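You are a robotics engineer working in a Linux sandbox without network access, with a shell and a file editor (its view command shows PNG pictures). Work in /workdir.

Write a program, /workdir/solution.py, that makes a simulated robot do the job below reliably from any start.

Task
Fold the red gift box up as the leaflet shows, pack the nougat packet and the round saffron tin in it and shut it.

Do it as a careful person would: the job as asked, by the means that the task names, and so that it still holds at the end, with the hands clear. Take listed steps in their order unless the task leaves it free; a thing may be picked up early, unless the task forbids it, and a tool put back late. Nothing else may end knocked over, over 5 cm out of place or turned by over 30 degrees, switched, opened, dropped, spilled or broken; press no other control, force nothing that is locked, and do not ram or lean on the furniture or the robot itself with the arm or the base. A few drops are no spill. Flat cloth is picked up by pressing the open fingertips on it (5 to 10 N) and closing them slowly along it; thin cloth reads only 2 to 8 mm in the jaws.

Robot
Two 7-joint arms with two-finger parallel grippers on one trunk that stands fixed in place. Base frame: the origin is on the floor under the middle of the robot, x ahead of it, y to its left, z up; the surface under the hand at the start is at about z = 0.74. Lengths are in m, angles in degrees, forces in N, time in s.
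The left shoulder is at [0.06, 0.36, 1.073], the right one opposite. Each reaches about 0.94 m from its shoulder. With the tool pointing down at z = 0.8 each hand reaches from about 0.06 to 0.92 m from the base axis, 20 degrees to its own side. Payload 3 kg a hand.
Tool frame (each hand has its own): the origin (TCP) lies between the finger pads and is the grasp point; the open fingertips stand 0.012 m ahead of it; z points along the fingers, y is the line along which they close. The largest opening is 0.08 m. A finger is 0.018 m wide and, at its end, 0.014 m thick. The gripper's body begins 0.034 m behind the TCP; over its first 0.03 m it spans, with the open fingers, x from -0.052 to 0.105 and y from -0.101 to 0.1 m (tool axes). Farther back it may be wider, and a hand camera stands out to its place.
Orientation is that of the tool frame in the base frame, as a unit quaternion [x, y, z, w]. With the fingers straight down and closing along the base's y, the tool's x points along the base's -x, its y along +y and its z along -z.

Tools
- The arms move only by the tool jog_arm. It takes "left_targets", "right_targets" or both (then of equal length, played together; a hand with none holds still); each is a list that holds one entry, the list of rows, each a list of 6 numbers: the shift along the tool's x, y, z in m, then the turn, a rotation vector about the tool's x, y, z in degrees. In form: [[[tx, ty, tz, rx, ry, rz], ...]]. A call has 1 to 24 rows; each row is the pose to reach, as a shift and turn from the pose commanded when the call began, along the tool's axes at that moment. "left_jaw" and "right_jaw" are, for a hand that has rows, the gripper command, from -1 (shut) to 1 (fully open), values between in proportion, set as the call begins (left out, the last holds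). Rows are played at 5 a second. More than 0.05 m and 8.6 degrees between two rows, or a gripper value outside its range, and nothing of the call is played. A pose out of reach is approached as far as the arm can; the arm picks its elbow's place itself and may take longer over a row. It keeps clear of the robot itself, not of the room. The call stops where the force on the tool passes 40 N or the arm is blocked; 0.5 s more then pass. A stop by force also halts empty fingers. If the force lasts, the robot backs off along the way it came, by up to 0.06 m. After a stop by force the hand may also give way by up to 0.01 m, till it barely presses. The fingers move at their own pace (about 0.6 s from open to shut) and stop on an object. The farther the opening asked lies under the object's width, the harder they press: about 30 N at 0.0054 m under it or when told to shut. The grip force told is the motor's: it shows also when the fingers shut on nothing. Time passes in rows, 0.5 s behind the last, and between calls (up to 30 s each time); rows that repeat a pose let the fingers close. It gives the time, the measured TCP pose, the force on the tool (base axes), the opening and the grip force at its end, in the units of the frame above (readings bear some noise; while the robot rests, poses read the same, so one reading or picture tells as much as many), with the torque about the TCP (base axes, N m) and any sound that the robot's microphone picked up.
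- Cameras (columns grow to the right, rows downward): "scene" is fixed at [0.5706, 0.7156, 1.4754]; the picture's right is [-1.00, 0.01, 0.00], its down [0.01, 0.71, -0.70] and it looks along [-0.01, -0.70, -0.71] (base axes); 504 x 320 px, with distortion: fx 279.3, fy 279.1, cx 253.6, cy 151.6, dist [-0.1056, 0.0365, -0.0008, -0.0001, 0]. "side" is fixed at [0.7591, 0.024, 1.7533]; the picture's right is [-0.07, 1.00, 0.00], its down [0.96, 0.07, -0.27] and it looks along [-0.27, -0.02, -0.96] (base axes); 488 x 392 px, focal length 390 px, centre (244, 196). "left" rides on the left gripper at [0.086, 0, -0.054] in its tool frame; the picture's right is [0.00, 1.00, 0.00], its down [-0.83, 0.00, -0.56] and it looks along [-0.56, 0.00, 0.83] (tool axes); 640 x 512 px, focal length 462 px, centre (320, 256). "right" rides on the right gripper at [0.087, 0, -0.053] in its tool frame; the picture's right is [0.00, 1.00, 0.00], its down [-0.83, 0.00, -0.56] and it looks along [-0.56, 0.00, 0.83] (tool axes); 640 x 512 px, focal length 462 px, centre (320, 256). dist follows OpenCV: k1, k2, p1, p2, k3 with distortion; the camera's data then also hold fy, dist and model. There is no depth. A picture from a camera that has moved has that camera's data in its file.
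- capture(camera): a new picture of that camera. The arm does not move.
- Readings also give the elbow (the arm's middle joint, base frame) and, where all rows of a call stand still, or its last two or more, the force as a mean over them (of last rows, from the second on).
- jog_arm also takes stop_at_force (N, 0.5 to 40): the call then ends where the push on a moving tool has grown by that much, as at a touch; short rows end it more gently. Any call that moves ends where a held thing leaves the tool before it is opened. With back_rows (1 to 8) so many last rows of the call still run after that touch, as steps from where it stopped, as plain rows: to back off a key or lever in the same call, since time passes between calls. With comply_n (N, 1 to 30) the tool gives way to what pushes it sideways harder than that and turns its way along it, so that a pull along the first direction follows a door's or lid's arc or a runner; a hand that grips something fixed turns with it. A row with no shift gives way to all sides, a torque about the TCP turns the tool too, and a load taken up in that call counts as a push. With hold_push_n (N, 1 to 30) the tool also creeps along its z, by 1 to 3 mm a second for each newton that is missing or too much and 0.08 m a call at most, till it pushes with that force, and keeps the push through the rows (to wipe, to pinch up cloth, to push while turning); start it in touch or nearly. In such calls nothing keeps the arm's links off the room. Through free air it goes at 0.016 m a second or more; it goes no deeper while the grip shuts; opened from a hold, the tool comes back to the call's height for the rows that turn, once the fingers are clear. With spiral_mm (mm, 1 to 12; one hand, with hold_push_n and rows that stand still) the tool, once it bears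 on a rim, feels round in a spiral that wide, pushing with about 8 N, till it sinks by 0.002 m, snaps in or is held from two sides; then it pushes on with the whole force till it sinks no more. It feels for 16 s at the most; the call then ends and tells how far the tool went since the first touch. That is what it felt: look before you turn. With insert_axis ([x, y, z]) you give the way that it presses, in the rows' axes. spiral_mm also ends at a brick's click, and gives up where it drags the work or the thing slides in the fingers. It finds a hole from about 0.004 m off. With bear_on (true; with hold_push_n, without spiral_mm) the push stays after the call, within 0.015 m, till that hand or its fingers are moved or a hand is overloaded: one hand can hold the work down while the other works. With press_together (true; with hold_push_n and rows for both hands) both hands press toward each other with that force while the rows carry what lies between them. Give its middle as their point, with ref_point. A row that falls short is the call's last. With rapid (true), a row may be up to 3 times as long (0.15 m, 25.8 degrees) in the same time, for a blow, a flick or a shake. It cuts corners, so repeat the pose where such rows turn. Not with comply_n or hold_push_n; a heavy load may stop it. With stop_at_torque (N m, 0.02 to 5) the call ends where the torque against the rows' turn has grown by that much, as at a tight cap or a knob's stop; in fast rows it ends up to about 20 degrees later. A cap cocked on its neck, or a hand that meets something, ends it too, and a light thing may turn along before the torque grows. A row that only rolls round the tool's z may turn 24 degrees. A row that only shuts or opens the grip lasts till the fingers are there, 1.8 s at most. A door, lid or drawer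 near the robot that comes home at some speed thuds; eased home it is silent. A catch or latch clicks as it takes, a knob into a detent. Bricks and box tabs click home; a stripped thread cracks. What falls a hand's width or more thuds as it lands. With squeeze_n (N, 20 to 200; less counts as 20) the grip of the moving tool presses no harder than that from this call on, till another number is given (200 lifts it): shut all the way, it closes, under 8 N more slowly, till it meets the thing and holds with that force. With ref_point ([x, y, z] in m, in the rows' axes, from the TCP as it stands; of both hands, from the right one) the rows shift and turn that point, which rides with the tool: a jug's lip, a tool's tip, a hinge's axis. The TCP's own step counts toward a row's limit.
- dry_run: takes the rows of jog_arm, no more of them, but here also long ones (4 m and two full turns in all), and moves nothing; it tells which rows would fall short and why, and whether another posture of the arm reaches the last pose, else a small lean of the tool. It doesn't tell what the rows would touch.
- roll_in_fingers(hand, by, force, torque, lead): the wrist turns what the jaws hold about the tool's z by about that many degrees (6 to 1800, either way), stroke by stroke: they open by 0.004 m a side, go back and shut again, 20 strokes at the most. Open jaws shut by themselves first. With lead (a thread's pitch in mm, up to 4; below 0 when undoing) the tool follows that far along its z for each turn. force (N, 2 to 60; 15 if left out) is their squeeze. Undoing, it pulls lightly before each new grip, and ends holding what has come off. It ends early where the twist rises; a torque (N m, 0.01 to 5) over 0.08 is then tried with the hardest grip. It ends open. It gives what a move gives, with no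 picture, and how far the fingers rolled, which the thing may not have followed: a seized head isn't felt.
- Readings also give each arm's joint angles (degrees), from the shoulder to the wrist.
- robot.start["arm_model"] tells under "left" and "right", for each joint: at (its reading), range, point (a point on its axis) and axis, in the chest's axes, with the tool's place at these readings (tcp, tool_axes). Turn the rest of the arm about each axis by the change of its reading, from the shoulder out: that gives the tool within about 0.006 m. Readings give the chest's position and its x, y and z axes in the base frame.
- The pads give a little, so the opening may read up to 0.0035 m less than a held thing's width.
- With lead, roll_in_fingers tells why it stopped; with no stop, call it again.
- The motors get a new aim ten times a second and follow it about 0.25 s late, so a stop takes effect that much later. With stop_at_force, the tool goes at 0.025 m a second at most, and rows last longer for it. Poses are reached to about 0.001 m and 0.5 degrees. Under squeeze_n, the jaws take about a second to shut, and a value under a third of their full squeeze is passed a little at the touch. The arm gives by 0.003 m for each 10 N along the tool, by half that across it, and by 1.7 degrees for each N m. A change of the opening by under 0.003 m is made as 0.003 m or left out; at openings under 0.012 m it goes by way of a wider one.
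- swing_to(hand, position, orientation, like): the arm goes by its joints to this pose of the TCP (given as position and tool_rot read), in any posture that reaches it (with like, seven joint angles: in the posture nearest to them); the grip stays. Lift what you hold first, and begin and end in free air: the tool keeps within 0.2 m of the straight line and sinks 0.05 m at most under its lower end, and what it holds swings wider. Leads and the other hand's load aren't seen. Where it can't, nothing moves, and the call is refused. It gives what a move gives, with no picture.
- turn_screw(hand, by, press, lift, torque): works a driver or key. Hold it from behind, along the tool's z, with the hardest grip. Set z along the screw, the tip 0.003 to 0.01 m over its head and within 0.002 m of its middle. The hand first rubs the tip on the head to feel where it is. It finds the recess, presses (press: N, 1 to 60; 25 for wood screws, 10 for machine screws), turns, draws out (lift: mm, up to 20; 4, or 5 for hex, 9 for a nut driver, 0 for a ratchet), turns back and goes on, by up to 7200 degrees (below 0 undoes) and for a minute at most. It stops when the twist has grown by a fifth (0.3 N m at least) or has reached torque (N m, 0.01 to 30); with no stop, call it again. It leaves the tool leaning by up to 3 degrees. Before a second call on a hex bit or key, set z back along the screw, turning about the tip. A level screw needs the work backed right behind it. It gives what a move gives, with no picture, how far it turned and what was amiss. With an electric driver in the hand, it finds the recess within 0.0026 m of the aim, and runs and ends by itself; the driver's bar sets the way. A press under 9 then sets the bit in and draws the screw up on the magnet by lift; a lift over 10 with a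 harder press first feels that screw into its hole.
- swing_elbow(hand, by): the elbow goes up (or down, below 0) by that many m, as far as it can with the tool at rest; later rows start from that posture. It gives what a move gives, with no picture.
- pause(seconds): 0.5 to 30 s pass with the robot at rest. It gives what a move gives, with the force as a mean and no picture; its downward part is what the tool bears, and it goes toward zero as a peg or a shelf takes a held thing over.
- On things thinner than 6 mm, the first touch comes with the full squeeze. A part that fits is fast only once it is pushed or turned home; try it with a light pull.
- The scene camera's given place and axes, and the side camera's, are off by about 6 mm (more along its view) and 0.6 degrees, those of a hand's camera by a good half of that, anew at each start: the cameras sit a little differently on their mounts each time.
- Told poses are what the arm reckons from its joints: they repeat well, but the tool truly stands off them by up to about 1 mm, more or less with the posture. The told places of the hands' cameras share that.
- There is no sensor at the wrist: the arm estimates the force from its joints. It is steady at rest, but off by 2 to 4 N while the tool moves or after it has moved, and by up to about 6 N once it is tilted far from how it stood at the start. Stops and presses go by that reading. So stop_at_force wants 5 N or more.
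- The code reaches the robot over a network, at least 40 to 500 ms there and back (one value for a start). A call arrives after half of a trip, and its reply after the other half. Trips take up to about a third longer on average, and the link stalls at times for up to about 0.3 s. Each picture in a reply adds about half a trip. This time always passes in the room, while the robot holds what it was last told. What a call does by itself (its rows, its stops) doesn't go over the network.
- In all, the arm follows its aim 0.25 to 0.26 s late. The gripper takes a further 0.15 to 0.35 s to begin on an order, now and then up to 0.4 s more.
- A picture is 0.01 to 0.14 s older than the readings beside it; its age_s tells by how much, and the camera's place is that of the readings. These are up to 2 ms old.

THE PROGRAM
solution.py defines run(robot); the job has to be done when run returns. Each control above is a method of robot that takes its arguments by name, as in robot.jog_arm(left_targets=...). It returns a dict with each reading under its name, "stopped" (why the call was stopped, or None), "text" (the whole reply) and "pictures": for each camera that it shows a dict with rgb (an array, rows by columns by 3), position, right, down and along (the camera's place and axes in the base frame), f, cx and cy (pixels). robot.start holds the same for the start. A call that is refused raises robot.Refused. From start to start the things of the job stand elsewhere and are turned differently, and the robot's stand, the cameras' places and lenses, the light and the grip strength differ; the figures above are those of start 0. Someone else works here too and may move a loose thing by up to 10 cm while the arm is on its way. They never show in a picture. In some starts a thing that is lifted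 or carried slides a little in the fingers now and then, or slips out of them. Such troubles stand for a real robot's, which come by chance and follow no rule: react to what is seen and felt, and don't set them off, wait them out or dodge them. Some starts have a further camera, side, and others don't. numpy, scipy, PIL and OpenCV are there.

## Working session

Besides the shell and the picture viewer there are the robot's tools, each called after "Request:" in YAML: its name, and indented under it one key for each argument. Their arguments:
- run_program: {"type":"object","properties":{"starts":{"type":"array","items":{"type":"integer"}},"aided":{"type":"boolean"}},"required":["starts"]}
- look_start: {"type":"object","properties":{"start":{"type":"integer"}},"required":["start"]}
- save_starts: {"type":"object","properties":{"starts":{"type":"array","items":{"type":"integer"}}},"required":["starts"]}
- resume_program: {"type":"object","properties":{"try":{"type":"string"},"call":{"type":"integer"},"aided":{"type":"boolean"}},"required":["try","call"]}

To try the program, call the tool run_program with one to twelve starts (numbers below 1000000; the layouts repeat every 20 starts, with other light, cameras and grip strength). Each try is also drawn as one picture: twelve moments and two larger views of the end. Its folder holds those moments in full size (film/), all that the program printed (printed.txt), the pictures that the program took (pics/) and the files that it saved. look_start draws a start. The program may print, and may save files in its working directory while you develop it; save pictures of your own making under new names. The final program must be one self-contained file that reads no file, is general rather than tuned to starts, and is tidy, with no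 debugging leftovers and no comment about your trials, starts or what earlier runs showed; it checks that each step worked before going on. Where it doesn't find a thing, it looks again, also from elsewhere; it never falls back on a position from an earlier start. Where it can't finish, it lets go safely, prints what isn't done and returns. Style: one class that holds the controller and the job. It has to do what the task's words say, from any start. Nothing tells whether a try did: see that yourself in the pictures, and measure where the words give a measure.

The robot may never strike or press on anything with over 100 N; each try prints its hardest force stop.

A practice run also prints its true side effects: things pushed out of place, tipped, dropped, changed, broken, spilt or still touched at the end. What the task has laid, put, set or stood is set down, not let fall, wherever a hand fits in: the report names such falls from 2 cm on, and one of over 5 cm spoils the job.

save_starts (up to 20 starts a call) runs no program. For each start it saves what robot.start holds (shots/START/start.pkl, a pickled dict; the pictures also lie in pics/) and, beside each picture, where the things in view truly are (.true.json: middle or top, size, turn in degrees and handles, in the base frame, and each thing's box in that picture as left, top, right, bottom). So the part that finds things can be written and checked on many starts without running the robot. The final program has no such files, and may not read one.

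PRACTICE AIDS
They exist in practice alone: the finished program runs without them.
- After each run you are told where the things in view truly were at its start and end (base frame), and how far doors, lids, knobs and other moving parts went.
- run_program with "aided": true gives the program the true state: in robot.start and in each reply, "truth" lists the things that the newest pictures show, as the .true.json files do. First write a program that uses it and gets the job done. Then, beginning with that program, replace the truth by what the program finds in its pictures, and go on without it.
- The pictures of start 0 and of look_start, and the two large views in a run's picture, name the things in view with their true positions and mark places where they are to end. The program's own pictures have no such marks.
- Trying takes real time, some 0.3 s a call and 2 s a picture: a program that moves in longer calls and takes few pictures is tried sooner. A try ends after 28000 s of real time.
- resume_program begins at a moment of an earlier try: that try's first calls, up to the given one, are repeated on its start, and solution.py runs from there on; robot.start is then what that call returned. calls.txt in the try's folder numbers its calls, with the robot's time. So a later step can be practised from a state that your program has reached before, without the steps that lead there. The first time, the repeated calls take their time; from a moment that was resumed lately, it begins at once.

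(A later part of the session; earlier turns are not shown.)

```bash
cd /workdir; wc -l src/*.py job.py; cat solution.py; cat src/a_head.py src/b_move.py
```

```text
   173 src/a_head.py
   159 src/b_move.py
   146 src/c_see.py
   145 src/d_fetch.py
    76 src/e_hold.py
   207 src/f_walls.py
    71 src/g_sides.py
   124 src/h_pack.py
   152 src/i_lid.py
    59 src/j_job.py
  1312 job.py
  2624 total
import sys; sys.path.insert(0,"/workdir")
from dev.h import *
def run(robot): Dev(robot).whole()
"""Folds the red gift box, packs the nougat packet and the saffron tin in it and shuts it.

Lengths are in mm, angles in degrees, heights above the table. The box frame has its origin under
the middle of the box's base, x toward the right side wall and y toward the lid. A side of the box
and the hand that works there share one name, LEFT or RIGHT, which is also the sign of its x.
A place is (x, y, yaw) in the base frame, a pose is (position, rotation matrix) in the base frame.
"""
import re
from collections import namedtuple
from contextlib import suppress
from functools import partial

import cv2
import numpy as np
from scipy.ndimage import binary_opening, map_coordinates
from scipy.optimize import least_squares
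from scipy.spatial.transform import Rotation

LEFT, RIGHT = -1, 1
NAME = {LEFT: "left", RIGHT: "right"}
TABLE = np.array([0, 0, 740])
DOWN = (0, 0, -1)
SHOULDER = {LEFT: (60, 360), RIGHT: (60, -360)}

TIP = 12            # fingertips ahead of the TCP
THICK = 14          # a fingertip along the closing line
HALF_FINGER = 10.5  # half a fingertip across it

# Places where both arms reach the box well, and a posture for each arm to start folding from.
FOR_LONG_WALLS = (450, 238, -38)
FOR_EARS = (555, 275, -85)
FOR_RIGHT_WALL = (500, 315, -78)
FOR_PACKING = (490, 210, -90)
POSTURE = {LEFT: (93, -63, -85, 136, -65, 76, 90), RIGHT: (28, 25, 20, 110, -15, 46, -85)}

# The gift board lies to the right of this y. The leaflet is looked for on this grid of the table.
RIGHT_LIMIT = 70
AHEAD, ACROSS = np.arange(600, 801, 5), np.arange(40, 600, 5)
# The outermost points of an upright hand, and of the hands at work on the long walls and the ears.
AROUND_HAND = np.array([(108, 0, 50), (-108, 0, 50), (0, 108, 46), (0, -108, 46)])
AROUND_LONG_WALLS = ((286, 22, 8), (15, 406, 54))
AROUND_EARS = ((286, 22, 8), (215, 162, 50), (180, 162, 50), (-180, 162, 50))

# The flat blank: right half of its outline, anticlockwise from the front wall's notch.
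CARD = 2
HALF_OUTLINE = ((0, -106.5), (11, -118), (84.5, -118), (111, -115), (135.5, -101), (135.5, -58),
                (149.5, -57), (149.5, -54), (213.8, -51.5), (213.8, 51.5), (149.5, 54), (149.5, 57),
                (135.5, 58), (135.5, 101), (111, 115), (84.5, 116.5), (80.5, 120), (91.5, 123.5),
                (103.5, 131), (115, 142.5), (132, 167), (132, 204.5), (78.5, 224), (73.8, 231),
                (73.8, 264.5), (67.5, 279.5), (53, 285))
OUTLINE = np.array(HALF_OUTLINE + tuple((-x, y) for x, y in HALF_OUTLINE[:0:-1]))
# A strip along the foot of the finished box, at its front and right.
FOOT = np.array([(-87, -57), (87, -57), (87, 57), (67, 57), (67, -37), (-87, -37)])
# Pairs of inner corners of the blank, as spots for the left and the right fingertips.
CAGES = (((-146.5, 72), (146.5, -72)), ((-85, 242), (146.5, -73)), ((-146.5, -72), (146.5, 72)),
         ((-146.5, -73), (85, 242)), ((-126, 129), (126, 129)))
CAGES += tuple(cage[::-1] for cage in CAGES)


class Trouble(Exception):
    """A step did not go as it should."""


class Stopped(Trouble):
    """A hand has met something that stopped it."""


class Slipped(Trouble):
    """What was carried has left the fingers."""


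def cos_sin(angle):
    return np.cos(np.radians(angle)), np.sin(np.radians(angle))


def turned(axis, angle):
    return Rotation.from_rotvec(np.multiply(axis, angle), degrees=True).as_matrix()


def about_x(angle):
    return turned((1, 0, 0), angle)


def about_y(angle):
    return turned((0, 1, 0), angle)


def about_z(angle):
    return turned((0, 0, 1), angle)


def wrapped(angle):
    return (angle + 180) % 360 - 180


def fingers_down(camera, lean=0, roll=0):
    """Hand with its camera toward an azimuth, its body leaning toward the camera's side."""
    return about_z(camera) @ np.diag([1.0, -1, -1]) @ about_y(-lean) @ about_x(roll)


def mirrored(side, camera, lean=0):
    """fingers_down as given for the right side, or its mirror image on the left."""
    return fingers_down(camera if side == RIGHT else 180 - camera, lean)


def to_base(place, points):
    return np.asarray(points, float) @ about_z(place[2]).T + (place[0], place[1], 0)


def to_frame(place, points):
    return (np.asarray(points, float) - (place[0], place[1], 0)) @ about_z(place[2])


def at_height(points, z):
    points = np.asarray(points, float)
    return np.concatenate([points, np.full(points.shape[:-1] + (1,), float(z))], axis=-1)


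def grid(xs, ys, zs):
    """Points at all combinations of these coordinates, each a number or a sequence."""
    return np.stack(np.meshgrid(xs, ys, zs, indexing="ij"), axis=-1).astype(float)


def edge_samples(polygon):
    """Rows (x, y, normal x, normal y) along the sides of an anticlockwise polygon."""
    samples = []
    for a, b in zip(polygon, np.roll(polygon, -1, axis=0)):
        length = np.linalg.norm(b - a)
        along = (b - a) / length
        samples += [(*(a + s * along), along[1], -along[0]) for s in np.arange(7, length - 6, 4)]
    return np.array(samples)


# Edges that stand out against the mat: of the blank but for its white tabs, of its side panels
# alone, and of the foot of the finished box at its front and right.
BLANK_EDGES = np.array([e for e in edge_samples(OUTLINE) if abs(e[0]) < 213 or abs(e[1]) < 16])
PANEL_EDGES = BLANK_EDGES[np.abs(BLANK_EDGES[:, 0]) > 150]
FOOT_EDGES = np.array([e for e in edge_samples(FOOT) if e[2] > e[3]])


def nougat_print(along, across):
    """1 on the green strips of the packet's top, -1 on the white label between them."""
    return (np.abs(along) < 42) * ((np.abs(np.abs(across) - 21.7) < 2.8) * 1 - (np.abs(across) < 18))


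def tin_print(along, across):
    """-1 on the gold ring of the tin's lid, 1 on the red on both sides of it."""
    off = np.abs(np.hypot(along, across) - 21.1)
    return (np.abs(off - 2.1) < 0.6) * 1 - (off < 0.6)


# A gift is known by the print on its top. The hand takes it off_middle toward the front wall and
# lets it go over its slot in the box, as low as the gripper's body can get between the walls.
Gift = namedtuple("Gift", "name width height tint pattern contrast yaws off_middle slot roll tips_z")
NOUGAT = Gift("nougat packet", 50, 20, "greenness", nougat_print, 0.14, range(90, 270, 3),
              10, (-31, 5), 6, 16)
TIN = Gift("saffron tin", 51, 18, "redness", tin_print, 0.18, (180,),
           0, (29, -3), -3, 25.5)
BOARD = 9


class GiftBoxJob:
    """The controller of both arms and the job that they do."""

    def __init__(self, robot):
        self.robot = robot
        self.reading = robot.start
        self.aim = {hand: self.measured(hand) for hand in NAME}
        self.mount_error = {}
        self.box = None
        self.leaflet = None
        self.clicks = 0

    # ---- Moving ----

    def measured(self, hand):
        position = np.array(self.reading[NAME[hand] + "_position"]) * 1000 - TABLE
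        return position, Rotation.from_quat(self.reading[NAME[hand] + "_tool_rot"]).as_matrix()

    def force(self, hand):
        """Force on a hand along the box's axes."""
        return np.array(self.reading[NAME[hand] + "_force"]) @ about_z(self.box[2])

    def opening(self, hand):
        return self.reading[NAME[hand] + "_grip_width"] * 1000

    def pose(self, point, rotation, tool_point=(0, 0, TIP), frame=None):
        """Pose that puts a point of the tool at a point of the box frame, or of another frame."""
        frame = self.box if frame is None else frame
        position = np.array(point, float) - rotation @ np.array(tool_point, float)
        return to_base(frame, position), about_z(frame[2]) @ rotation

    def touching(self, point, rotation, toward):
        """Pose that puts the edge of the shut fingertips that leads along toward at a point."""
        lead = np.clip(6 * rotation.T @ toward, -1, 1)
        return self.pose(point, rotation, (HALF_FINGER * lead[0], THICK * lead[1], TIP))

    def shifted(self, hand, shift):
        """The hand's present aim, shifted along the box's axes."""
        position, rotation = self.aim[hand]
        return position + about_z(self.box[2]) @ shift, rotation

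    def rows_through(self, ways, step, turn):
        """Cuts each hand's way into as many rows as the longest needs."""
        rows = {hand: [] for hand in ways}
        starts = {hand: self.aim[hand] for hand in ways}
        for goals in zip(*ways.values()):
            goals = dict(zip(ways, goals))
            shifts = {h: goals[h][0] - starts[h][0] for h in ways}
            spins = {h: Rotation.from_matrix(starts[h][1].T @ goals[h][1]).as_rotvec(degrees=True)
                     for h in ways}
            size = max(max(np.linalg.norm(shifts[h]) / step, np.linalg.norm(spins[h]) / turn)
                       for h in ways)
            count = max(1, int(np.ceil(size - 1e-6)))
            for share in np.arange(1, count + 1) / count:
                for h in ways:
                    rows[h].append((starts[h][0] + share * shifts[h],
                                    starts[h][1] @ turned(spins[h], share)))
            starts = goals
        return rows

    def order(self, control, busy, **arguments):
        """Runs a control of the robot and tells why it stopped, if it did.

        A stop takes the pressure off a hand that was holding the box, so that hand presses again.
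        """
        self.reading = control(**arguments)
        self.clicks += self.reading["text"].count("click")
        stop = self.reading["stopped"]
        if stop:
            meant, self.aim = self.aim, {hand: self.measured(hand) for hand in NAME}
            for idle in NAME.keys() - busy:
                if np.linalg.norm(meant[idle][0] - self.aim[idle][0]) > 1.5:
                    self.go(idle, meant[idle], step=1.5, jolts=0)
        return stop

    def move(self, ways, step=40, turn=8, jaw=None, carrying=False, jolts=1, **options):
        """Takes hands through their poses; step and turn are the most that one row may cover.

        Card that slides between the jaws or snaps past a finger stops a call too. The move goes on
        after the first, unless something is carried, and after the second so many jolts.
        """
        rows = self.rows_through(ways, step, turn)
        while any(rows.values()):
            call = dict(options)
            for hand, poses in rows.items():
                position, rotation = self.aim[hand]
                call[NAME[hand] + "_targets"] = [[
                    ((p - position) @ rotation / 1000).tolist()
                    + Rotation.from_matrix(rotation.T @ r).as_rotvec(degrees=True).tolist()
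                    for p, r in poses[:24]]]
                if jaw is not None:
                    call[NAME[hand] + "_jaw"] = float(np.clip(jaw / 40 - 1, -1, 1))
            stop = self.order(self.robot.jog_arm, rows.keys(), **call)
            if not stop:
                self.aim.update({hand: poses[:24][-1] for hand, poses in rows.items()})
                rows = {hand: poses[24:] for hand, poses in rows.items()}
                if "out of reach" in self.reading["text"]:
                    raise Trouble("a pose is out of reach")
                continue
            row = re.search(r"row (\d+)", stop)
            played = int(row.group(1)) if row else 1
            if "left the tool" in stop:
                if carrying:
                    raise Slipped(stop)
            elif jolts and not carrying and "stop_at_force" not in options:
                jolts, played = jolts - 1, played - 1
            else:
                raise Stopped(stop)
            rows = self.rows_through({hand: poses[played:] for hand, poses in rows.items()}, step, turn)

    def go(self, hand, *poses, **options):
        self.move({hand: poses}, **options)

    def set_jaw(self, hand, jaw, rows=3, **options):
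        self.go(hand, *[self.aim[hand]] * rows, jaw=jaw, **options)

    def wait(self, seconds):
        self.order(self.robot.pause, (), seconds=seconds)

    def swing(self, hand, pose, posture=None):
        """Goes to a pose by the joints, which also makes it the pose that later rows start from."""
        like = list(posture or self.reading[NAME[hand] + "_joint angles"])
        for _ in range(2):
            stop = self.order(self.robot.swing_to, {hand}, hand=NAME[hand], like=like,
                              position=((pose[0] + TABLE) / 1000).tolist(),
                              orientation=Rotation.from_matrix(pose[1]).as_quat().tolist())
            if not stop:
                self.aim[hand] = pose
                return
        raise Stopped(stop)

    def set_elbow(self, hand):
        """Brings the elbow to the height at which the wrist has room for the folds."""
        for _ in range(2):
            rise = float((1.21 if hand == LEFT else 1.25) - self.reading[NAME[hand] + "_elbow"][2])
            if abs(rise) < 0.015 or not self.order(self.robot.swing_elbow, {hand}, hand=NAME[hand], by=rise):
                return

    def press(self, hand, pose_at, newtons):
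        """Lowers a hand from just above a surface till it bears on it with about that force."""
        free, depth = self.force(hand)[2], 4
        for _ in range(5):
            self.go(hand, pose_at(-depth), step=1.5)
            missing = newtons - (self.force(hand)[2] - free)
            if missing < 2.5:
                return
            depth += min(6, missing / 2.3)
        raise Trouble("nothing to press on")

    def feel_mat(self, hand, pose):
        """Touches the mat from just above a pose on it; returns how far above that pose it is free."""
        with suppress(Stopped):
            self.go(hand, (pose[0] - (0, 0, 1.5), pose[1]), step=1.2, jolts=0)
        return self.measured(hand)[0][2] - pose[0][2] + 0.3

    def rise(self, hand, z, **options):
        """Takes a hand straight up to at least this height."""
        position, rotation = self.aim[hand]
        self.go(hand, (at_height(position[:2], max(z, position[2])), rotation), step=25, **options)

    def insist(self, hand, act, worked, complaint):
        """Has a hand do something till the check after it says that it has worked."""
        for _ in range(3):
            try:
                act()
            except Stopped:
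                self.rise(hand, 120)
            if worked():
                return
        raise Trouble(complaint)
```

```bash
cd /workdir; cat src/c_see.py src/d_fetch.py
```

```text
    # ---- Seeing ----

    @staticmethod
    def as_view(camera, picture):
        """A picture with its camera's data, and where it shows red card and green mat."""
        rgb = cv2.GaussianBlur(picture["rgb"].astype(np.float32), (0, 0), 0.8) + 8
        red, green, blue = np.log(rgb).transpose(2, 0, 1)
        mat = (red - green < -0.03) & (green - (red + blue) / 2 > 0.07)
        return dict(picture, camera=camera, smooth=rgb, card=red - green > 0.42, mat=mat,
                    redness=red - green, greenness=np.maximum(green - np.maximum(red, blue), 0),
                    position=np.array(picture["position"]) * 1000 - TABLE,
                    axes=np.array([picture["right"], picture["down"], picture["along"]]).T)

    def look(self, *cameras):
        """Views of the given hands or fixed cameras, taken once the arms have come to rest."""
        self.wait(0.7)
        views = []
        for camera in cameras:
            name = NAME.get(camera, camera)
            picture = self.robot.capture(camera=name)["pictures"][name]
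            views.append(self.as_view(name, picture))
        return views

    def optics(self, view, errors=None):
        """The camera's place and axes, put right by what is known of its mount's error."""
        error = (self.mount_error if errors is None else errors).get(view["camera"], np.zeros(6))
        return view["position"] + view["axes"] @ error[:3], view["axes"] @ turned(error[3:], 1)

    def project(self, view, points):
        """Pixels of points in the base frame; far outside the picture where out of view."""
        position, axes = self.optics(view)
        x, y, depth = np.moveaxis((points - position) @ axes, -1, 0)
        x, y = x / np.maximum(depth, 1e-3), y / np.maximum(depth, 1e-3)
        r2 = np.minimum(x * x + y * y, 2)
        k1, k2 = view.get("dist", (0, 0))[:2]
        scale = 1 + k1 * r2 + k2 * r2 * r2
        return np.stack([view["cx"] + view["f"] * x * scale,
                         view["cy"] + view.get("fy", view["f"]) * y * scale], axis=-1)

    def on_plane(self, view, pixels, z, errors=None):
        """Points at height z that a hand's camera shows at these pixels."""
        position, axes = self.optics(view, errors)
        rays = at_height((pixels - (view["cx"], view["cy"])) / view["f"], 1) @ axes.T
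        return position + rays * (z - position[2]) / rays[..., 2:]

    def sample(self, view, image, points, outside=0.0):
        column, row = np.moveaxis(self.project(view, points) - 0.5, -1, 0)
        return map_coordinates(image.astype(np.float32), [row, column], order=1, cval=outside)

    def search(self, views, outline, border, yaws):
        """How well card fills an outline on the table with mat along its border, and where best."""
        def cells(points, yaw):
            return (to_base((reach, reach, yaw), at_height(points, 0))[:, :2] / cell).round().astype(np.int32)

        cell, reach = 5, 320
        xs, ys = np.arange(0, 1100, cell), np.arange(-600, 900, cell)
        table = at_height(np.stack(np.meshgrid(xs, ys), axis=-1), CARD)
        evidence = np.clip(sum(self.sample(v, v["card"] * 1.0 - v["mat"], table) for v in views), -1, 1)
        best = (-np.inf, None)
        for yaw in yaws:
            shape = np.zeros((2 * reach // cell + 1,) * 2, np.float32)
            cv2.polylines(shape, [cells(border, yaw)], False, -1, 9)
            cv2.fillPoly(shape, [cells(outline, yaw)], 1)
            score = cv2.matchTemplate(evidence, shape, cv2.TM_CCORR) / np.abs(shape).sum()
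            row, column = np.unravel_index(score.argmax(), score.shape)
            if score.max() > best[0]:
                best = (score.max(), (xs[column] + reach, ys[row] + reach, yaw))
        return best

    def find_edges(self, view, points, normals, z, reach):
        """Pixels where card gives way to mat, within reach of the expected edge points."""
        offsets = np.linspace(-reach, reach, 33)
        lines = to_base(self.box, at_height(points[:, None] + normals[:, None] * offsets[:, None], z))
        card, mat = (self.sample(view, view[kind], lines) for kind in ("card", "mat"))
        pixels = np.linalg.norm(np.diff(self.project(view, lines[:, [0, -1]]), axis=1)[:, 0], axis=1)
        unclear = (1 - card - mat).mean(axis=1)
        clear = (card[:, :3].min(axis=1) > 0.9) & (mat[:, -3:].min(axis=1) > 0.9) \
            & (unclear * pixels < 4 + pixels / reach)
        redness = self.sample(view, view["smooth"][..., 0] - view["smooth"][..., 1], lines[clear])
        inner, outer = redness[:, :3].mean(axis=1), redness[:, -3:].mean(axis=1)
        share = (redness > (inner + outer)[:, None] / 2).mean(axis=1)
        edges = points[clear] + normals[clear] * (2 * share[:, None] - 1) * reach
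        return clear, self.project(view, to_base(self.box, at_height(edges, z)))

    def fit_box(self, views, edges, z=CARD, reaches=(14, 7, 4), calibrate=False):
        """Moves the box's place onto the edges in view; returns how many edge points agree.

        With calibrate, the views of one camera from several sides also give its mount's error.
        """
        points, normals = edges[:, :2], edges[:, 2:]
        cameras = sorted({view["camera"] for view in views}) if calibrate else []
        spread = np.tile([2.5, 2.5, 2.5, 0.3, 0.3, 0.3], len(cameras))
        before = np.array(self.box, float)

        def errors_of(unknowns):
            return dict(self.mount_error, **dict(zip(cameras, unknowns[3:].reshape(-1, 6))))

        def misfit(unknowns, found):
            gaps = [((to_frame(unknowns[:3], self.on_plane(view, pixels, z, errors_of(unknowns)))
                      [:, :2] - points[clear]) * normals[clear]).sum(axis=1)
                    for view, (clear, pixels) in zip(views, found)]
            return np.concatenate([(unknowns[:3] - before) / 20, unknowns[3:] / spread] + gaps)

        unknowns = np.concatenate([before] + [self.mount_error.get(c, np.zeros(6)) for c in cameras])
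        for reach in reaches:
            found = [self.find_edges(view, points, normals, z, reach) for view in views]
            fit = least_squares(misfit, unknowns, args=(found,), loss="soft_l1", f_scale=1.0)
            unknowns = fit.x
            self.box, self.mount_error = tuple(unknowns[:3]), errors_of(unknowns)
        return int((np.abs(fit.fun[len(unknowns):]) < (1.5 if self.mount_error else 4)).sum())

    def refit(self, edges=PANEL_EDGES, hands=(LEFT, RIGHT), z=CARD):
        """Corrects the box's place by what the hands see, if that is enough; returns their views."""
        before, views = self.box, self.look(*hands)
        if self.fit_box(views, edges, z, reaches=(12, 6, 3)) < 15:
            self.box = before
        return dict(zip(hands, views))

    def shows(self, view, points):
        """How much of card, and of mat, a picture shows at each of these points of the box frame."""
        return [self.sample(view, view[kind], to_base(self.box, points)) for kind in ("card", "mat")]

    def bare(self, hand, points):
        """Whether a hand sees the mat, not card, at these points of the box frame."""
        card, mat = self.shows(*self.look(hand), points)
        return mat.mean() > 2 * card.mean()

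    def spot(self, view, gift, middle, reach, floors):
        """Contrast and place of a gift's print near a point, as it lies at one of these heights."""
        cell = 0.7
        steps = np.arange(-reach - 50, reach + 50, cell)
        plane = np.stack(np.meshgrid(middle[0] + steps, middle[1] + steps), axis=-1)
        patch = at_height(np.stack(np.meshgrid(*[np.arange(-70, 71) * cell] * 2), axis=-1), 0)
        best = (-np.inf, None)
        for floor in floors:
            tint = self.sample(view, view[gift.tint], at_height(plane, floor + gift.height))
            for yaw in gift.yaws:
                along, across, _ = np.moveaxis(patch @ about_z(yaw), -1, 0)
                pattern = gift.pattern(along, across)
                weights = pattern / np.where(pattern > 0, (pattern > 0).sum(), (pattern < 0).sum())
                contrast = cv2.matchTemplate(tint, weights.astype(np.float32), cv2.TM_CCORR)
                row, column = np.unravel_index(contrast.argmax(), contrast.shape)
                if contrast.max() > best[0]:
                    best = (contrast.max(), (*plane[row + 70, column + 70], yaw))
        return best

    # ---- Bringing the flat blank to where both arms reach it ----

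    def hover(self, goals):
        """Takes upright hands to poses in free air, turning each the way its wrist allows."""
        def azimuth(rotation):
            return (np.degrees(np.arctan2(rotation[1, 0], rotation[0, 0])) - 45) % 360 + 45

        self.move({hand: [((self.aim[hand][0] + position) / 2,
                           fingers_down((azimuth(self.aim[hand][1]) + azimuth(rotation)) / 2)),
                          (position, rotation)]
                   for hand, (position, rotation) in goals.items()}, jaw=0)

    def locate_blank(self):
        """Finds the flat blank, looking again from above where the first pictures are not enough."""
        for ahead, apart in ((None, None), (480, 220), (400, 380), (600, 300)):
            if ahead:
                self.hover({hand: (np.array([ahead, 60 - hand * apart, 340.0]),
                                   fingers_down(180 + 45 * hand)) for hand in NAME})
            views = self.look(LEFT, RIGHT, "scene")
            match, self.box = self.search(views, OUTLINE, [*OUTLINE, OUTLINE[0]], range(-180, 180, 3))
            if match > 0.45 and self.fit_box(views[:2], BLANK_EDGES) > 40:
                return
        raise Trouble("the flat box is not to be seen")

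    def locate_leaflet(self):
        """Notes for each y of ACROSS the x at which something other than the blank covers the mat."""
        self.hover({hand: (np.array([500, 280 - hand * 140, 340.0]), fingers_down(180)) for hand in NAME})
        table = grid(AHEAD, ACROSS, 0)[:, :, 0]
        mat = sum(self.sample(view, view["mat"], table) for view in self.look(LEFT, RIGHT))
        covered = (mat < 0.5).astype(np.uint8)
        blank = (to_base(self.box, at_height(OUTLINE, 0)) - table[0, 0])[:, 1::-1] / 5
        cv2.fillPoly(covered, [blank.round().astype(np.int32)], 0)
        covered = binary_opening(covered, np.ones((4, 4)))
        foot = np.where(covered.any(axis=0), AHEAD[covered.argmax(axis=0)] - 12, AHEAD[-1])
        self.leaflet = (foot + np.abs(ACROSS - ACROSS[:, None])).min(axis=1)

    def room(self, place, points):
        """How far in front of the leaflet's sloping face these points of a frame are, at the least."""
        x, y, z = to_base(place, points).T
        return (np.interp(y, ACROSS, self.leaflet) + 0.7 * z - x).min()

    def clear_of_leaflet(self, place, points):
        return place[0] - np.clip(15 - self.room(place, points), 0, 40), place[1], place[2]

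    def confirm_blank(self):
        known = np.array(self.box)
        if self.fit_box(self.look(LEFT, RIGHT), BLANK_EDGES) < 20 or np.abs(self.box - known).max() > 8:
            raise Trouble("the flat box is no longer where it was")

    def route(self):
        """Places that lead the blank to FOR_LONG_WALLS, clear of the leaflet and the board."""
        def excess(place):
            return np.array([max(0, 25 - self.room(place, corners)),
                             min(0, to_base(place, corners)[:, 1].min() - RIGHT_LIMIT), 0])

        start, corners = np.array(self.box), at_height(OUTLINE, 0)
        way = self.clear_of_leaflet(FOR_LONG_WALLS, AROUND_LONG_WALLS) - start
        way[2] = wrapped(way[2])
        count = int(max(np.hypot(*way[:2]) / 8, abs(way[2]) / 3)) + 1
        places = []
        for share in np.linspace(0, 1, count + 1):
            place = start + share * way
            allowed = np.abs(excess(start)) * max(0, 1 - 1.5 * share)
            places.append(place - excess(place) + np.clip(excess(place), -allowed, allowed))
        return places

    def strain(self, cage, place):
        """By how many mm the hands at a cage would be outside easy reach or too near the leaflet."""
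        spots = at_height(cage, 0)
        left, right = to_base(place, spots)[:, :2]
        slant = np.degrees(np.arctan2(abs(left[0] - right[0]), left[1] - right[1]))
        reach = np.linalg.norm(left - SHOULDER[LEFT]), np.linalg.norm(right - SHOULDER[RIGHT])
        room = min(self.room(place, spot + AROUND_HAND) for spot in spots)
        return max(360 - min(reach), max(reach) - 770, 350 - min(left[0], right[0]), 3 * (slant - 50),
                   8 * (15 - room))

    def plan_drag(self):
        """The cage that takes the blank farthest along its route, and that part of the route."""
        places = self.route()
        strains = np.array([[self.strain(cage, place) for place in places] for cage in CAGES])
        limit = max(0, strains.min(axis=0).max() + 10)
        lengths = np.cumprod(strains <= limit, axis=1).sum(axis=1)
        best = max(range(len(CAGES)), key=lambda i: (lengths[i], -strains[i, :lengths[i] or 1].max()))
        return CAGES[best], places[:lengths[best]]

    def drag_blank(self):
        """Sets a fingertip into two opposite corners of the blank and slides it between them."""
        cage, places = self.plan_drag()
        middle_yaw = places[len(places) // 2][2]
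        turns = {hand: fingers_down(0 if abs(wrapped(middle_yaw - 235 - 25 * hand)) < 90 else 180)
                 for hand in NAME}
        low = dict.fromkeys(NAME, 0.0)

        def spots(*stations):
            ways = {hand: [] for hand in NAME}
            for hand, spot, other in zip(NAME, np.array(cage), np.array(cage[::-1])):
                for gap, z, frame in stations:
                    point = at_height(spot + gap * np.sign(spot - other), z + low[hand])
                    ways[hand].append(self.pose(point, turns[hand], frame=frame))
            return ways

        self.hover({hand: way[0] for hand, way in spots((8, 140, None)).items()})
        with suppress(Trouble):
            for height in (40, 6):
                self.confirm_blank()
                self.move(spots((8, height, None)), step=20, jolts=0)
            for first in range(0, len(places), 9):
                for hand, (pose,) in spots((1 if first else 8, 0, None)).items():
                    low[hand] += self.feel_mat(hand, pose)
                self.move(spots((1 if first else 8, 0, None)))
                stretch = places[first:first + 9]
                self.move(spots(*[(1, 0, place) for place in stretch]), step=4.5, turn=5, jolts=2)
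                self.box = tuple(stretch[-1])
        self.move({hand: [self.shifted(hand, (0, 0, z)) for z in (5, 160)] for hand in NAME}, jaw=0)

    def survey_blank(self):
        """Looks at the blank from three sides with each hand, for its place and the cameras'."""
        x, y = np.clip(self.box[:2], (420, 0), (570, 300))
        views = []
        for swivel in (-60, 0, 60):
            self.hover({LEFT: (np.array([x + 10, y + 135, 180]), fingers_down(160 + swivel)),
                        RIGHT: (np.array([x + 10, y - 135, 180]), fingers_down(260 - swivel))})
            views += self.look(LEFT, RIGHT)
        return self.fit_box(views, BLANK_EDGES, reaches=(14, 10, 7, 4), calibrate=True) > 300

    def fetch_blank(self):
        for attempt in range(10):
            self.mount_error = {}
            self.locate_blank()
            self.locate_leaflet()
            if self.survey_blank():
                off = self.box - self.route()[-1]
                if np.hypot(*off[:2]) < 15 + 2 * attempt and abs(off[2]) < 5 + attempt / 2:
                    return
                self.drag_blank()
        raise Trouble("the flat box does not come to where both hands reach it")

    def pin_blank(self):
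        """Takes up the posture for folding, with the left hand holding the base down."""
        self.swing(LEFT, self.pose((0, 60, 200), fingers_down(90, 20)), POSTURE[LEFT])
        self.swing(RIGHT, self.pose((27, -140, 200), fingers_down(0)), POSTURE[RIGHT])
        self.hold_base()
        self.go(RIGHT, self.pose((27, -138, 150), fingers_down(0)), jaw=0)
        self.confirm_blank()
```

```bash
cd /workdir; cat src/e_hold.py src/f_walls.py src/g_sides.py
```

```text
    # ---- Holding and sliding the box ----

    def hold_base(self):
        """The left hand presses on the base, out of the front wall's way."""
        rotation = fingers_down(90, 24)

        def over(z):
            return self.touching((0, 46, z), rotation, DOWN)

        self.go(LEFT, self.pose((0, 45, 110), rotation), over(8), jaw=60)
        self.press(LEFT, over, 21)

    def hold_panel(self, hand):
        """A hand presses on the flat side panel of its side."""
        rotation = mirrored(hand, 0, 22)

        def over(z):
            return self.touching((hand * 178, 0, z), rotation, DOWN)

        self.go(hand, self.pose((hand * 190, -10, 110), rotation), over(8), jaw=76)
        self.press(hand, over, 22)

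    def hold_rim(self, hand):
        """A hand presses on the top of its side wall, leaning out of the wing's way."""
        rotation = mirrored(hand, 0, 55)

        def over(z):
            return self.touching((hand * x, -30, 63.5 + z), rotation, DOWN)

        self.go(hand, self.pose((hand * 140, -30, 130), rotation), jaw=30)
        for x in (83, 86, 80):
            self.go(hand, over(10))
            self.press(hand, over, 18)
            if self.measured(hand)[0][2] > over(-3.5)[0][2]:
                return
        raise Trouble("the hand finds no hold on a side wall")

    def stop_pressing(self, hand):
        self.go(hand, *[self.shifted(hand, (hand * x, 0, z))
                        for x, z in ((0, 11), (0, 11), (25, 18), (30, 115))])

    def at_front_wall(self, hand, y=-57, z=50, x=45, frame=None):
        return self.pose((hand * x, y, z), mirrored(hand, 0, 22), (0, 0, 0), frame)

    def holds_card(self, hand):
        return 0.9 < self.opening(hand) < 4.5

    def pinch_front(self, hand):
        """A hand takes the front wall between its fingers, which also sets that wall upright."""
        self.go(hand, self.at_front_wall(hand, -70, 130, 170), self.at_front_wall(hand, -66, 100),
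                self.at_front_wall(hand, -64, 50), jaw=40)
        self.go(hand, *[self.at_front_wall(hand)] * 2, jaw=16, step=3)
        self.set_jaw(hand, 8, rows=2)
        self.set_jaw(hand, 0, squeeze_n=30)
        self.go(hand, self.at_front_wall(hand, z=48), step=1)
        if not self.holds_card(hand):
            raise Trouble("the front wall is not between the fingers")

    def release_front(self, hand):
        self.go(hand, *[self.at_front_wall(hand)] * 4, self.at_front_wall(hand, -60, 100),
                self.at_front_wall(hand, -70, 130, 170), jaw=28)

    def slide(self, goal, grip):
        """The left hand, posed by grip in each frame, slides the box; the right keeps beside it."""
        start = np.array(self.box)
        places = [start + share * (goal - start) for share in np.linspace(0, 1, 9)[1:]]
        beside, rotation = to_frame(start, self.aim[RIGHT][0]), about_z(-start[2]) @ self.aim[RIGHT][1]
        self.move({LEFT: [grip(place) for place in places],
                   RIGHT: [self.pose(beside, rotation, (0, 0, 0), place) for place in places]},
                  step=10, turn=4)
        self.box = goal

    def slide_by_front(self, goal):
        self.slide(goal, lambda place: self.at_front_wall(LEFT, frame=place))
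        self.go(LEFT, self.at_front_wall(LEFT, z=48))

    # ---- Front and back wall, ears ----

    def feel_edge(self, hand, finger, outward, expected):
        """Slides a fingertip over the mat to a flap's edge; returns its distance and the mat's z."""
        self.go(hand, finger(expected + 12, 5))
        low = self.feel_mat(hand, finger(expected + 12, 0))
        self.go(hand, finger(expected + 12, low), finger(expected + 7, low), step=2)
        free = self.force(hand) @ outward
        for distance in np.arange(expected + 6, expected - 8, -1):
            self.go(hand, finger(distance, low))
            push = self.force(hand) @ outward - free
            if push > 4.5:
                return distance + push / 3, low
        return expected, low

    def lift_edge(self, hand, rotation, hinge, outward, length, top=90, lean=0):
        """Raises a flat flap by its free edge, with the back of a finger.

        A first push on the edge bends the crease a little; the second gets well under the edge.
        """
        hinge, outward = at_height(hinge, 0), at_height(outward, 0)
        axis = np.cross((0, 0, 1), outward)
        back = -np.sign(rotation[:, 1] @ outward)

        def finger(distance, z, up=0, tilt=0):
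            return self.pose(hinge + distance * outward + (0, 0, z), turned(axis, tilt - 1.5) @ rotation,
                             (0, back * (THICK + 0.26 * up), TIP - up))

        def bitten(angle):
            c, s = cos_sin(angle)
            return finger((radius + np.interp(angle, (25, 50), (0, 1.5))) * c, 1.5 + radius * s, 6,
                          np.interp(angle, (25, 65), (0, lean)))

        for overlap in (3.5, 5, 2.5, 6.5, 4):
            felt, low = self.feel_edge(hand, finger, outward, length)
            hinge += (felt - length) * outward
            radius = length - overlap
            arc = [cos_sin(angle) for angle in (0, 2, 5, 9, 14, 20, 26, 32) + (38,) * 13]
            with suppress(Stopped):
                self.go(hand, finger(radius + 0.5, low),
                        *[finger(radius * c, low + radius * s) for c, s in arc], jolts=0)
                self.go(hand, finger(length + 6, low + radius * 0.55), finger(length + 8, low + 4),
                        finger(length + 7, low + 0.5), step=8)
                radius = length - 2.5
                self.go(hand, finger(length + 2, low + 0.5),
                        bitten(np.degrees(np.arcsin((low + 5) / radius))), step=2)
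                self.go(hand, *[bitten(a) for a in (9, 13, 19, 26, 33, *range(40, top + 1, 10))], step=12)
                beneath = grid(range(30, 49, 6), range(-36, 37, 12), 0) @ np.array([outward, axis, DOWN])
                if self.bare(hand, hinge * np.abs(outward) + beneath):
                    return
            self.go(hand, finger(length + 12, 65))
        raise Trouble("a flap does not come up from the table")

    def fold_front_wall(self):
        """Raises the front wall and creases it far over, so that it springs back to upright."""
        def pushing(angle, radius=44, swivel=1, rise=0):
            c, s = cos_sin(angle)
            rotation = about_x(15) @ fingers_down(-90 * swivel)
            return self.touching((27, -57 - radius * c, 1 + radius * s + rise), rotation, (0, 1, 0))

        self.lift_edge(RIGHT, fingers_down(0), (27, -56), (0, -1), 60, top=70, lean=12)
        self.go(RIGHT, *[pushing(68, 49, share) for share in np.linspace(0, 1, 10)],
                *[pushing(angle) for angle in range(80, 151, 10)])
        self.wait(9)
        self.go(RIGHT, *[pushing(angle) for angle in (130, 110, 90)], pushing(70, 50),
                pushing(60, 70), pushing(60, 70, rise=50))

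    def raise_back_wall(self):
        """Takes the tuck flap and leads the lid over the box, which draws the back wall up."""
        rotation = fingers_down(180)

        def tips(y, z):
            return self.pose((-15, y, z), rotation)

        def leading(wall, lid):
            (c1, s1), (c2, s2) = cos_sin(wall), cos_sin(wall + lid)
            taut = np.interp(wall, (0, 40), (110, 112.5))
            return self.pose((-15, 56 + 62 * c1 + taut * c2, 1 + 62 * s1 + taut * s2),
                             about_x(np.clip(wall - 120, 0, 20)) @ rotation, (0, 0, TIP + 26))

        def sight(limit):
            self.go(LEFT, tips(303, 100), jaw=0)
            self.refit(BLANK_EDGES[(BLANK_EDGES[:, 1] > -55) & (BLANK_EDGES[:, 1] < limit)])

        def take_tuck():
            sight(290)
            self.lift_edge(LEFT, rotation, (-15, 228), (0, 1), 53)
            self.go(LEFT, tips(275, 40), tips(298, 30), tips(298, 62), step=12)
            sight(224)
            self.go(LEFT, tips(262, 62), tips(262, 28), tips(250, 28), tips(238, 30), tips(226, 30),
                    jaw=34, step=10)
            self.set_jaw(LEFT, 0, rows=4, squeeze_n=20)

        self.go(LEFT, self.pose((0, 50, 60), fingers_down(90, 20)), tips(303, 100), jaw=0)
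        self.set_elbow(LEFT)
        self.hold_panel(RIGHT)
        self.insist(LEFT, take_tuck, partial(self.holds_card, LEFT),
                    "the tuck flap is not between the fingers")
        self.go(LEFT, *[leading(0, lid) for lid in (5, 15, 25)],
                *[leading(wall, 20) for wall in (*range(10, 131, 10), *[135] * 8, *range(130, 69, -10))],
                step=25)
        self.go(LEFT, *[self.aim[LEFT]] * 3, self.shifted(LEFT, (0, 0, 65)), jaw=40)

    def crease_back_wall(self):
        """Pushes the back wall far over from behind, so that it springs back to upright."""
        def pushing(angle, gap=0, rise=0):
            c, s = cos_sin(angle)
            rotation = fingers_down(90, np.interp(angle, (80, 125), (38, 15)))
            return self.touching((10, 57 + 54 * c + gap, 1 + 54 * s + rise), rotation, (0, -1, 0))

        self.go(LEFT, self.pose((0, 190, 260), fingers_down(135, 10)), pushing(75, 100, 120),
                pushing(75, 60), pushing(75, 15), jaw=30)
        self.go(LEFT, *[pushing(angle) for angle in (*range(80, 141, 10), 151)], step=10)
        self.wait(9)
        self.go(LEFT, *[pushing(angle) for angle in range(140, 79, -10)], pushing(75, 60),
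                pushing(75, 100, 120), self.pose((0, 190, 270), fingers_down(135, 10)))
        if not self.bare(LEFT, grid(range(-40, 41, 10), range(110, 171, 10), 0)):
            raise Trouble("the back wall does not stay up")
        self.go(LEFT, self.pose((-30, -100, 270), fingers_down(180)))

    def turn_for_ears(self):
        """The left hand slides the box by its front wall to where the ears are within reach."""
        def tips(y, z, frame=None):
            return self.pose((-30, y, z), fingers_down(180), frame=frame)

        self.set_elbow(LEFT)
        self.go(LEFT, tips(-100, 90), tips(-64, 90), tips(-62, 40), jaw=40)
        self.go(LEFT, tips(-57, 40), step=3)
        self.set_jaw(LEFT, 0, rows=4, squeeze_n=20)
        if not self.holds_card(LEFT):
            raise Trouble("the front wall is not between the fingers")
        self.stop_pressing(RIGHT)
        self.slide(self.clear_of_leaflet(FOR_EARS, AROUND_EARS), lambda place: tips(-57, 40.5, place))
        self.hold_panel(RIGHT)
        self.go(LEFT, *[tips(-57, 40)] * 3, tips(-77, 42), tips(-95, 42), tips(-85, 50),
                tips(-80, 100), jaw=40)

    def fold_front_ear(self, hand):
        def pushing(angle, gap=0, rise=0):
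            slant = np.interp(angle, (55, 105), (1, 0))
            z = np.interp(angle, (0, 30, 60), (17, 18, 22)) + rise
            radius, off = np.interp(angle, (90, 135), (39, 41)), 1 + gap
            c, s = cos_sin(angle)
            return self.pose((hand * (83.5 + radius * c + off * s), -60 + radius * s - off * c, z),
                             fingers_down(-90, 9 * slant, -15 * slant * hand),
                             (-HALF_FINGER * np.clip((90 - angle) / 15, -1, 1), hand * THICK, TIP))

        self.set_elbow(hand)
        self.go(hand, pushing(0, 32, 80), jaw=0)
        self.refit()
        self.go(hand, pushing(0, 32), pushing(0, 14))
        self.go(hand, *[pushing(angle) for angle in range(0, 166, 15)], step=10)
        self.wait(4)
        self.go(hand, *[pushing(angle) for angle in (150, 135, 120, *range(110, 69, -5))],
                pushing(70, 5, 80), step=15)

    def fold_back_ear(self, hand):
        """The inner face of the rear finger hooks the ear from behind, below the lid's wing."""
        def hooking(angle, out=0, gap=0, rise=0):
            c, s = cos_sin(angle)
            radius, off = np.interp(angle, (0, 30, 90, 110), (45, 42, 42, 38)) + out, 1 + gap
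            rotation = mirrored(hand, -min(angle, 90), np.interp(angle, (10, 30, 70), (38, 28, 12)))
            return self.pose((hand * (83.5 + radius * c + off * s), 59.5 - radius * s + off * c,
                              np.interp(angle, (10, 30), (32, 28)) + rise), rotation,
                             (-9 * np.clip((angle - 90) / 20, 0, 1), -hand * 25, TIP))

        self.set_elbow(hand)
        self.go(hand, self.pose((hand * 190, -50, 95), mirrored(hand, 0, 15)), hooking(0, 45, 26, 40),
                hooking(0, 35, 26), hooking(0, 0, 26), hooking(0, 0, 12), jaw=50)
        self.go(hand, *[hooking(angle) for angle in (*range(0, 151, 15), 160)], step=10)
        self.wait(5)
        self.go(hand, *[hooking(angle) for angle in (140, 120, 110, *range(100, 69, -5))],
                hooking(70, 3, 5, 72), step=12)

    def ear_stands(self, hand, end):
        """Whether an ear's pale cut edge runs along the side of the base, from its front or back end."""
        self.go(hand, self.pose((hand * 150, -70, 110), fingers_down(-90)), jaw=0)
        across = grid(hand * np.arange(66, 94, 0.5), end * np.arange(32, 47, 2), 55)
        card, mat = self.shows(self.refit()[hand], across)
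        return (1 - card - mat).max(axis=0).mean() > 0.6

    def fold_ears(self, hand):
        """One hand folds both ears of its side while the other presses on its panel."""
        for fold, end in ((self.fold_front_ear, -1), (self.fold_back_ear, 1)):
            self.insist(hand, partial(fold, hand), partial(self.ear_stands, hand, end),
                        "an ear does not stay folded in")
        self.stop_pressing(-hand)
        self.set_elbow(hand)
        self.hold_panel(hand)

    def straighten_walls(self):
        """Pushes the front and the back wall upright again, as the ears have levered them out."""
        def tips(y, z, face=1):
            return self.pose((-40, y, z), fingers_down(-90), (-HALF_FINGER * face, 0, TIP))

        self.set_elbow(LEFT)
        self.go(LEFT, self.pose((-150, -70, 110), fingers_down(-90)), jaw=0)
        self.refit()
        self.go(LEFT, tips(-105, 100), tips(-105, 38))
        self.go(LEFT, tips(-91, 38), tips(-59, 38), step=6)
        self.go(LEFT, tips(-72, 38), step=1.5)
        self.go(LEFT, tips(-90, 100), tips(-70, 260), tips(185, 260, -1), tips(185, 180, -1))
        self.go(LEFT, tips(130, 185, -1), tips(100, 195, -1), tips(30, 195, -1), step=12)
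        self.go(LEFT, tips(90, 195, -1), step=5)
        self.go(LEFT, tips(100, 260, -1), self.pose((-230, -20, 260), fingers_down(-90)),
                self.pose((-230, -20, 130), fingers_down(-90)))

    # ---- Side walls ----

    def click_tabs(self, hand):
        """Presses on a doubled side wall with the palm till it clicks, or gives way under the palm.

        The jaws draw the tabs over their slots while little load is on them, and let the inner
        half slide down once it bears the whole push.
        """
        before, top = self.clicks, self.measured(hand)[0][2]
        for push in (28, 28, 30, 30, 32, 32):
            for jaw, newtons in ((4, 0), (None, push), (None, push), (8, 0), (None, push), (None, 5)):
                if self.clicks > before or self.measured(hand)[0][2] < top - 9:
                    return
                with suppress(Stopped):
                    load = dict(hold_push_n=newtons, bear_on=True) if newtons else {}
                    self.set_jaw(hand, jaw, rows=8, jolts=0, **load)

    def fold_side_wall(self, hand):
        """Raises a side panel, rolls its inner half over the ears and clicks its tabs home."""
        rotation = fingers_down(-90)

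        def finger(x, z, jaw=0, y=-3):
            return self.pose((hand * x, y, z), rotation, (0, hand * (THICK + jaw / 2), TIP))

        def curling(outer, inner, jaw):
            x, z = ((86, 1) + 61.5 * np.array(cos_sin(outer)) + 5 * np.array(cos_sin(outer + inner / 2))
                    + 38 * np.array(cos_sin(outer + inner)) + cos_sin(outer + inner - 90))
            return finger(x, z, jaw)

        def astride(x, z):
            return self.pose((hand * x, -3, z), rotation)

        self.go(hand, finger(220, 130, y=-20), jaw=0)
        self.refit(PANEL_EDGES[PANEL_EDGES[:, 0] * hand > 0])
        self.go(hand, finger(220, 60, y=-20))
        if hand == LEFT:
            self.set_elbow(hand)
        self.lift_edge(hand, rotation, (hand * 150, -20), (hand, 0), 62, top=80)
        for jaw, angles in ((0, ((5, 78), (20, 70), (30, 66), (40, 62))), (14, ((50, 60),)),
                            (28, ((62, 58),)), (42, ((75, 60),)), (52, ((88, 68), (90, 80), (90, 90)))):
            self.go(hand, *[curling(outer, inner, jaw) for outer, inner in angles], jaw=jaw, step=12)
        for angle in (10, 35, 55, 70, 82):
            c, s = cos_sin(angle)
            jaw = 7.5 + 44 * c
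            self.go(hand, *[astride(88 - jaw / 2, max(65 - 46 * s, 21))] * 2, jaw=jaw, step=8,
                    squeeze_n=20)
        self.go(hand, *[astride(84.5, 21)] * 4, jaw=7.5)
        self.click_tabs(hand)
        self.go(hand, *[astride(84, 21)] * 4, astride(84, 125), jaw=24)
        self.swing(hand, self.pose((hand * 170, -40, 140), rotation))

    def lock_side_wall(self, hand):
        before = self.clicks
        self.insist(hand, partial(self.fold_side_wall, hand), lambda: self.clicks > before,
                    "the tabs of a side wall do not click in")

    def fold_left_wall(self):
        self.stop_pressing(RIGHT)
        self.refit()
        self.pinch_front(RIGHT)
        self.lock_side_wall(LEFT)

    def fold_right_wall(self):
        self.pinch_front(LEFT)
        self.release_front(RIGHT)
        self.slide_by_front(FOR_RIGHT_WALL)
        self.set_elbow(LEFT)
        self.lock_side_wall(RIGHT)
        self.slide_by_front(FOR_PACKING)
        self.release_front(LEFT)
```

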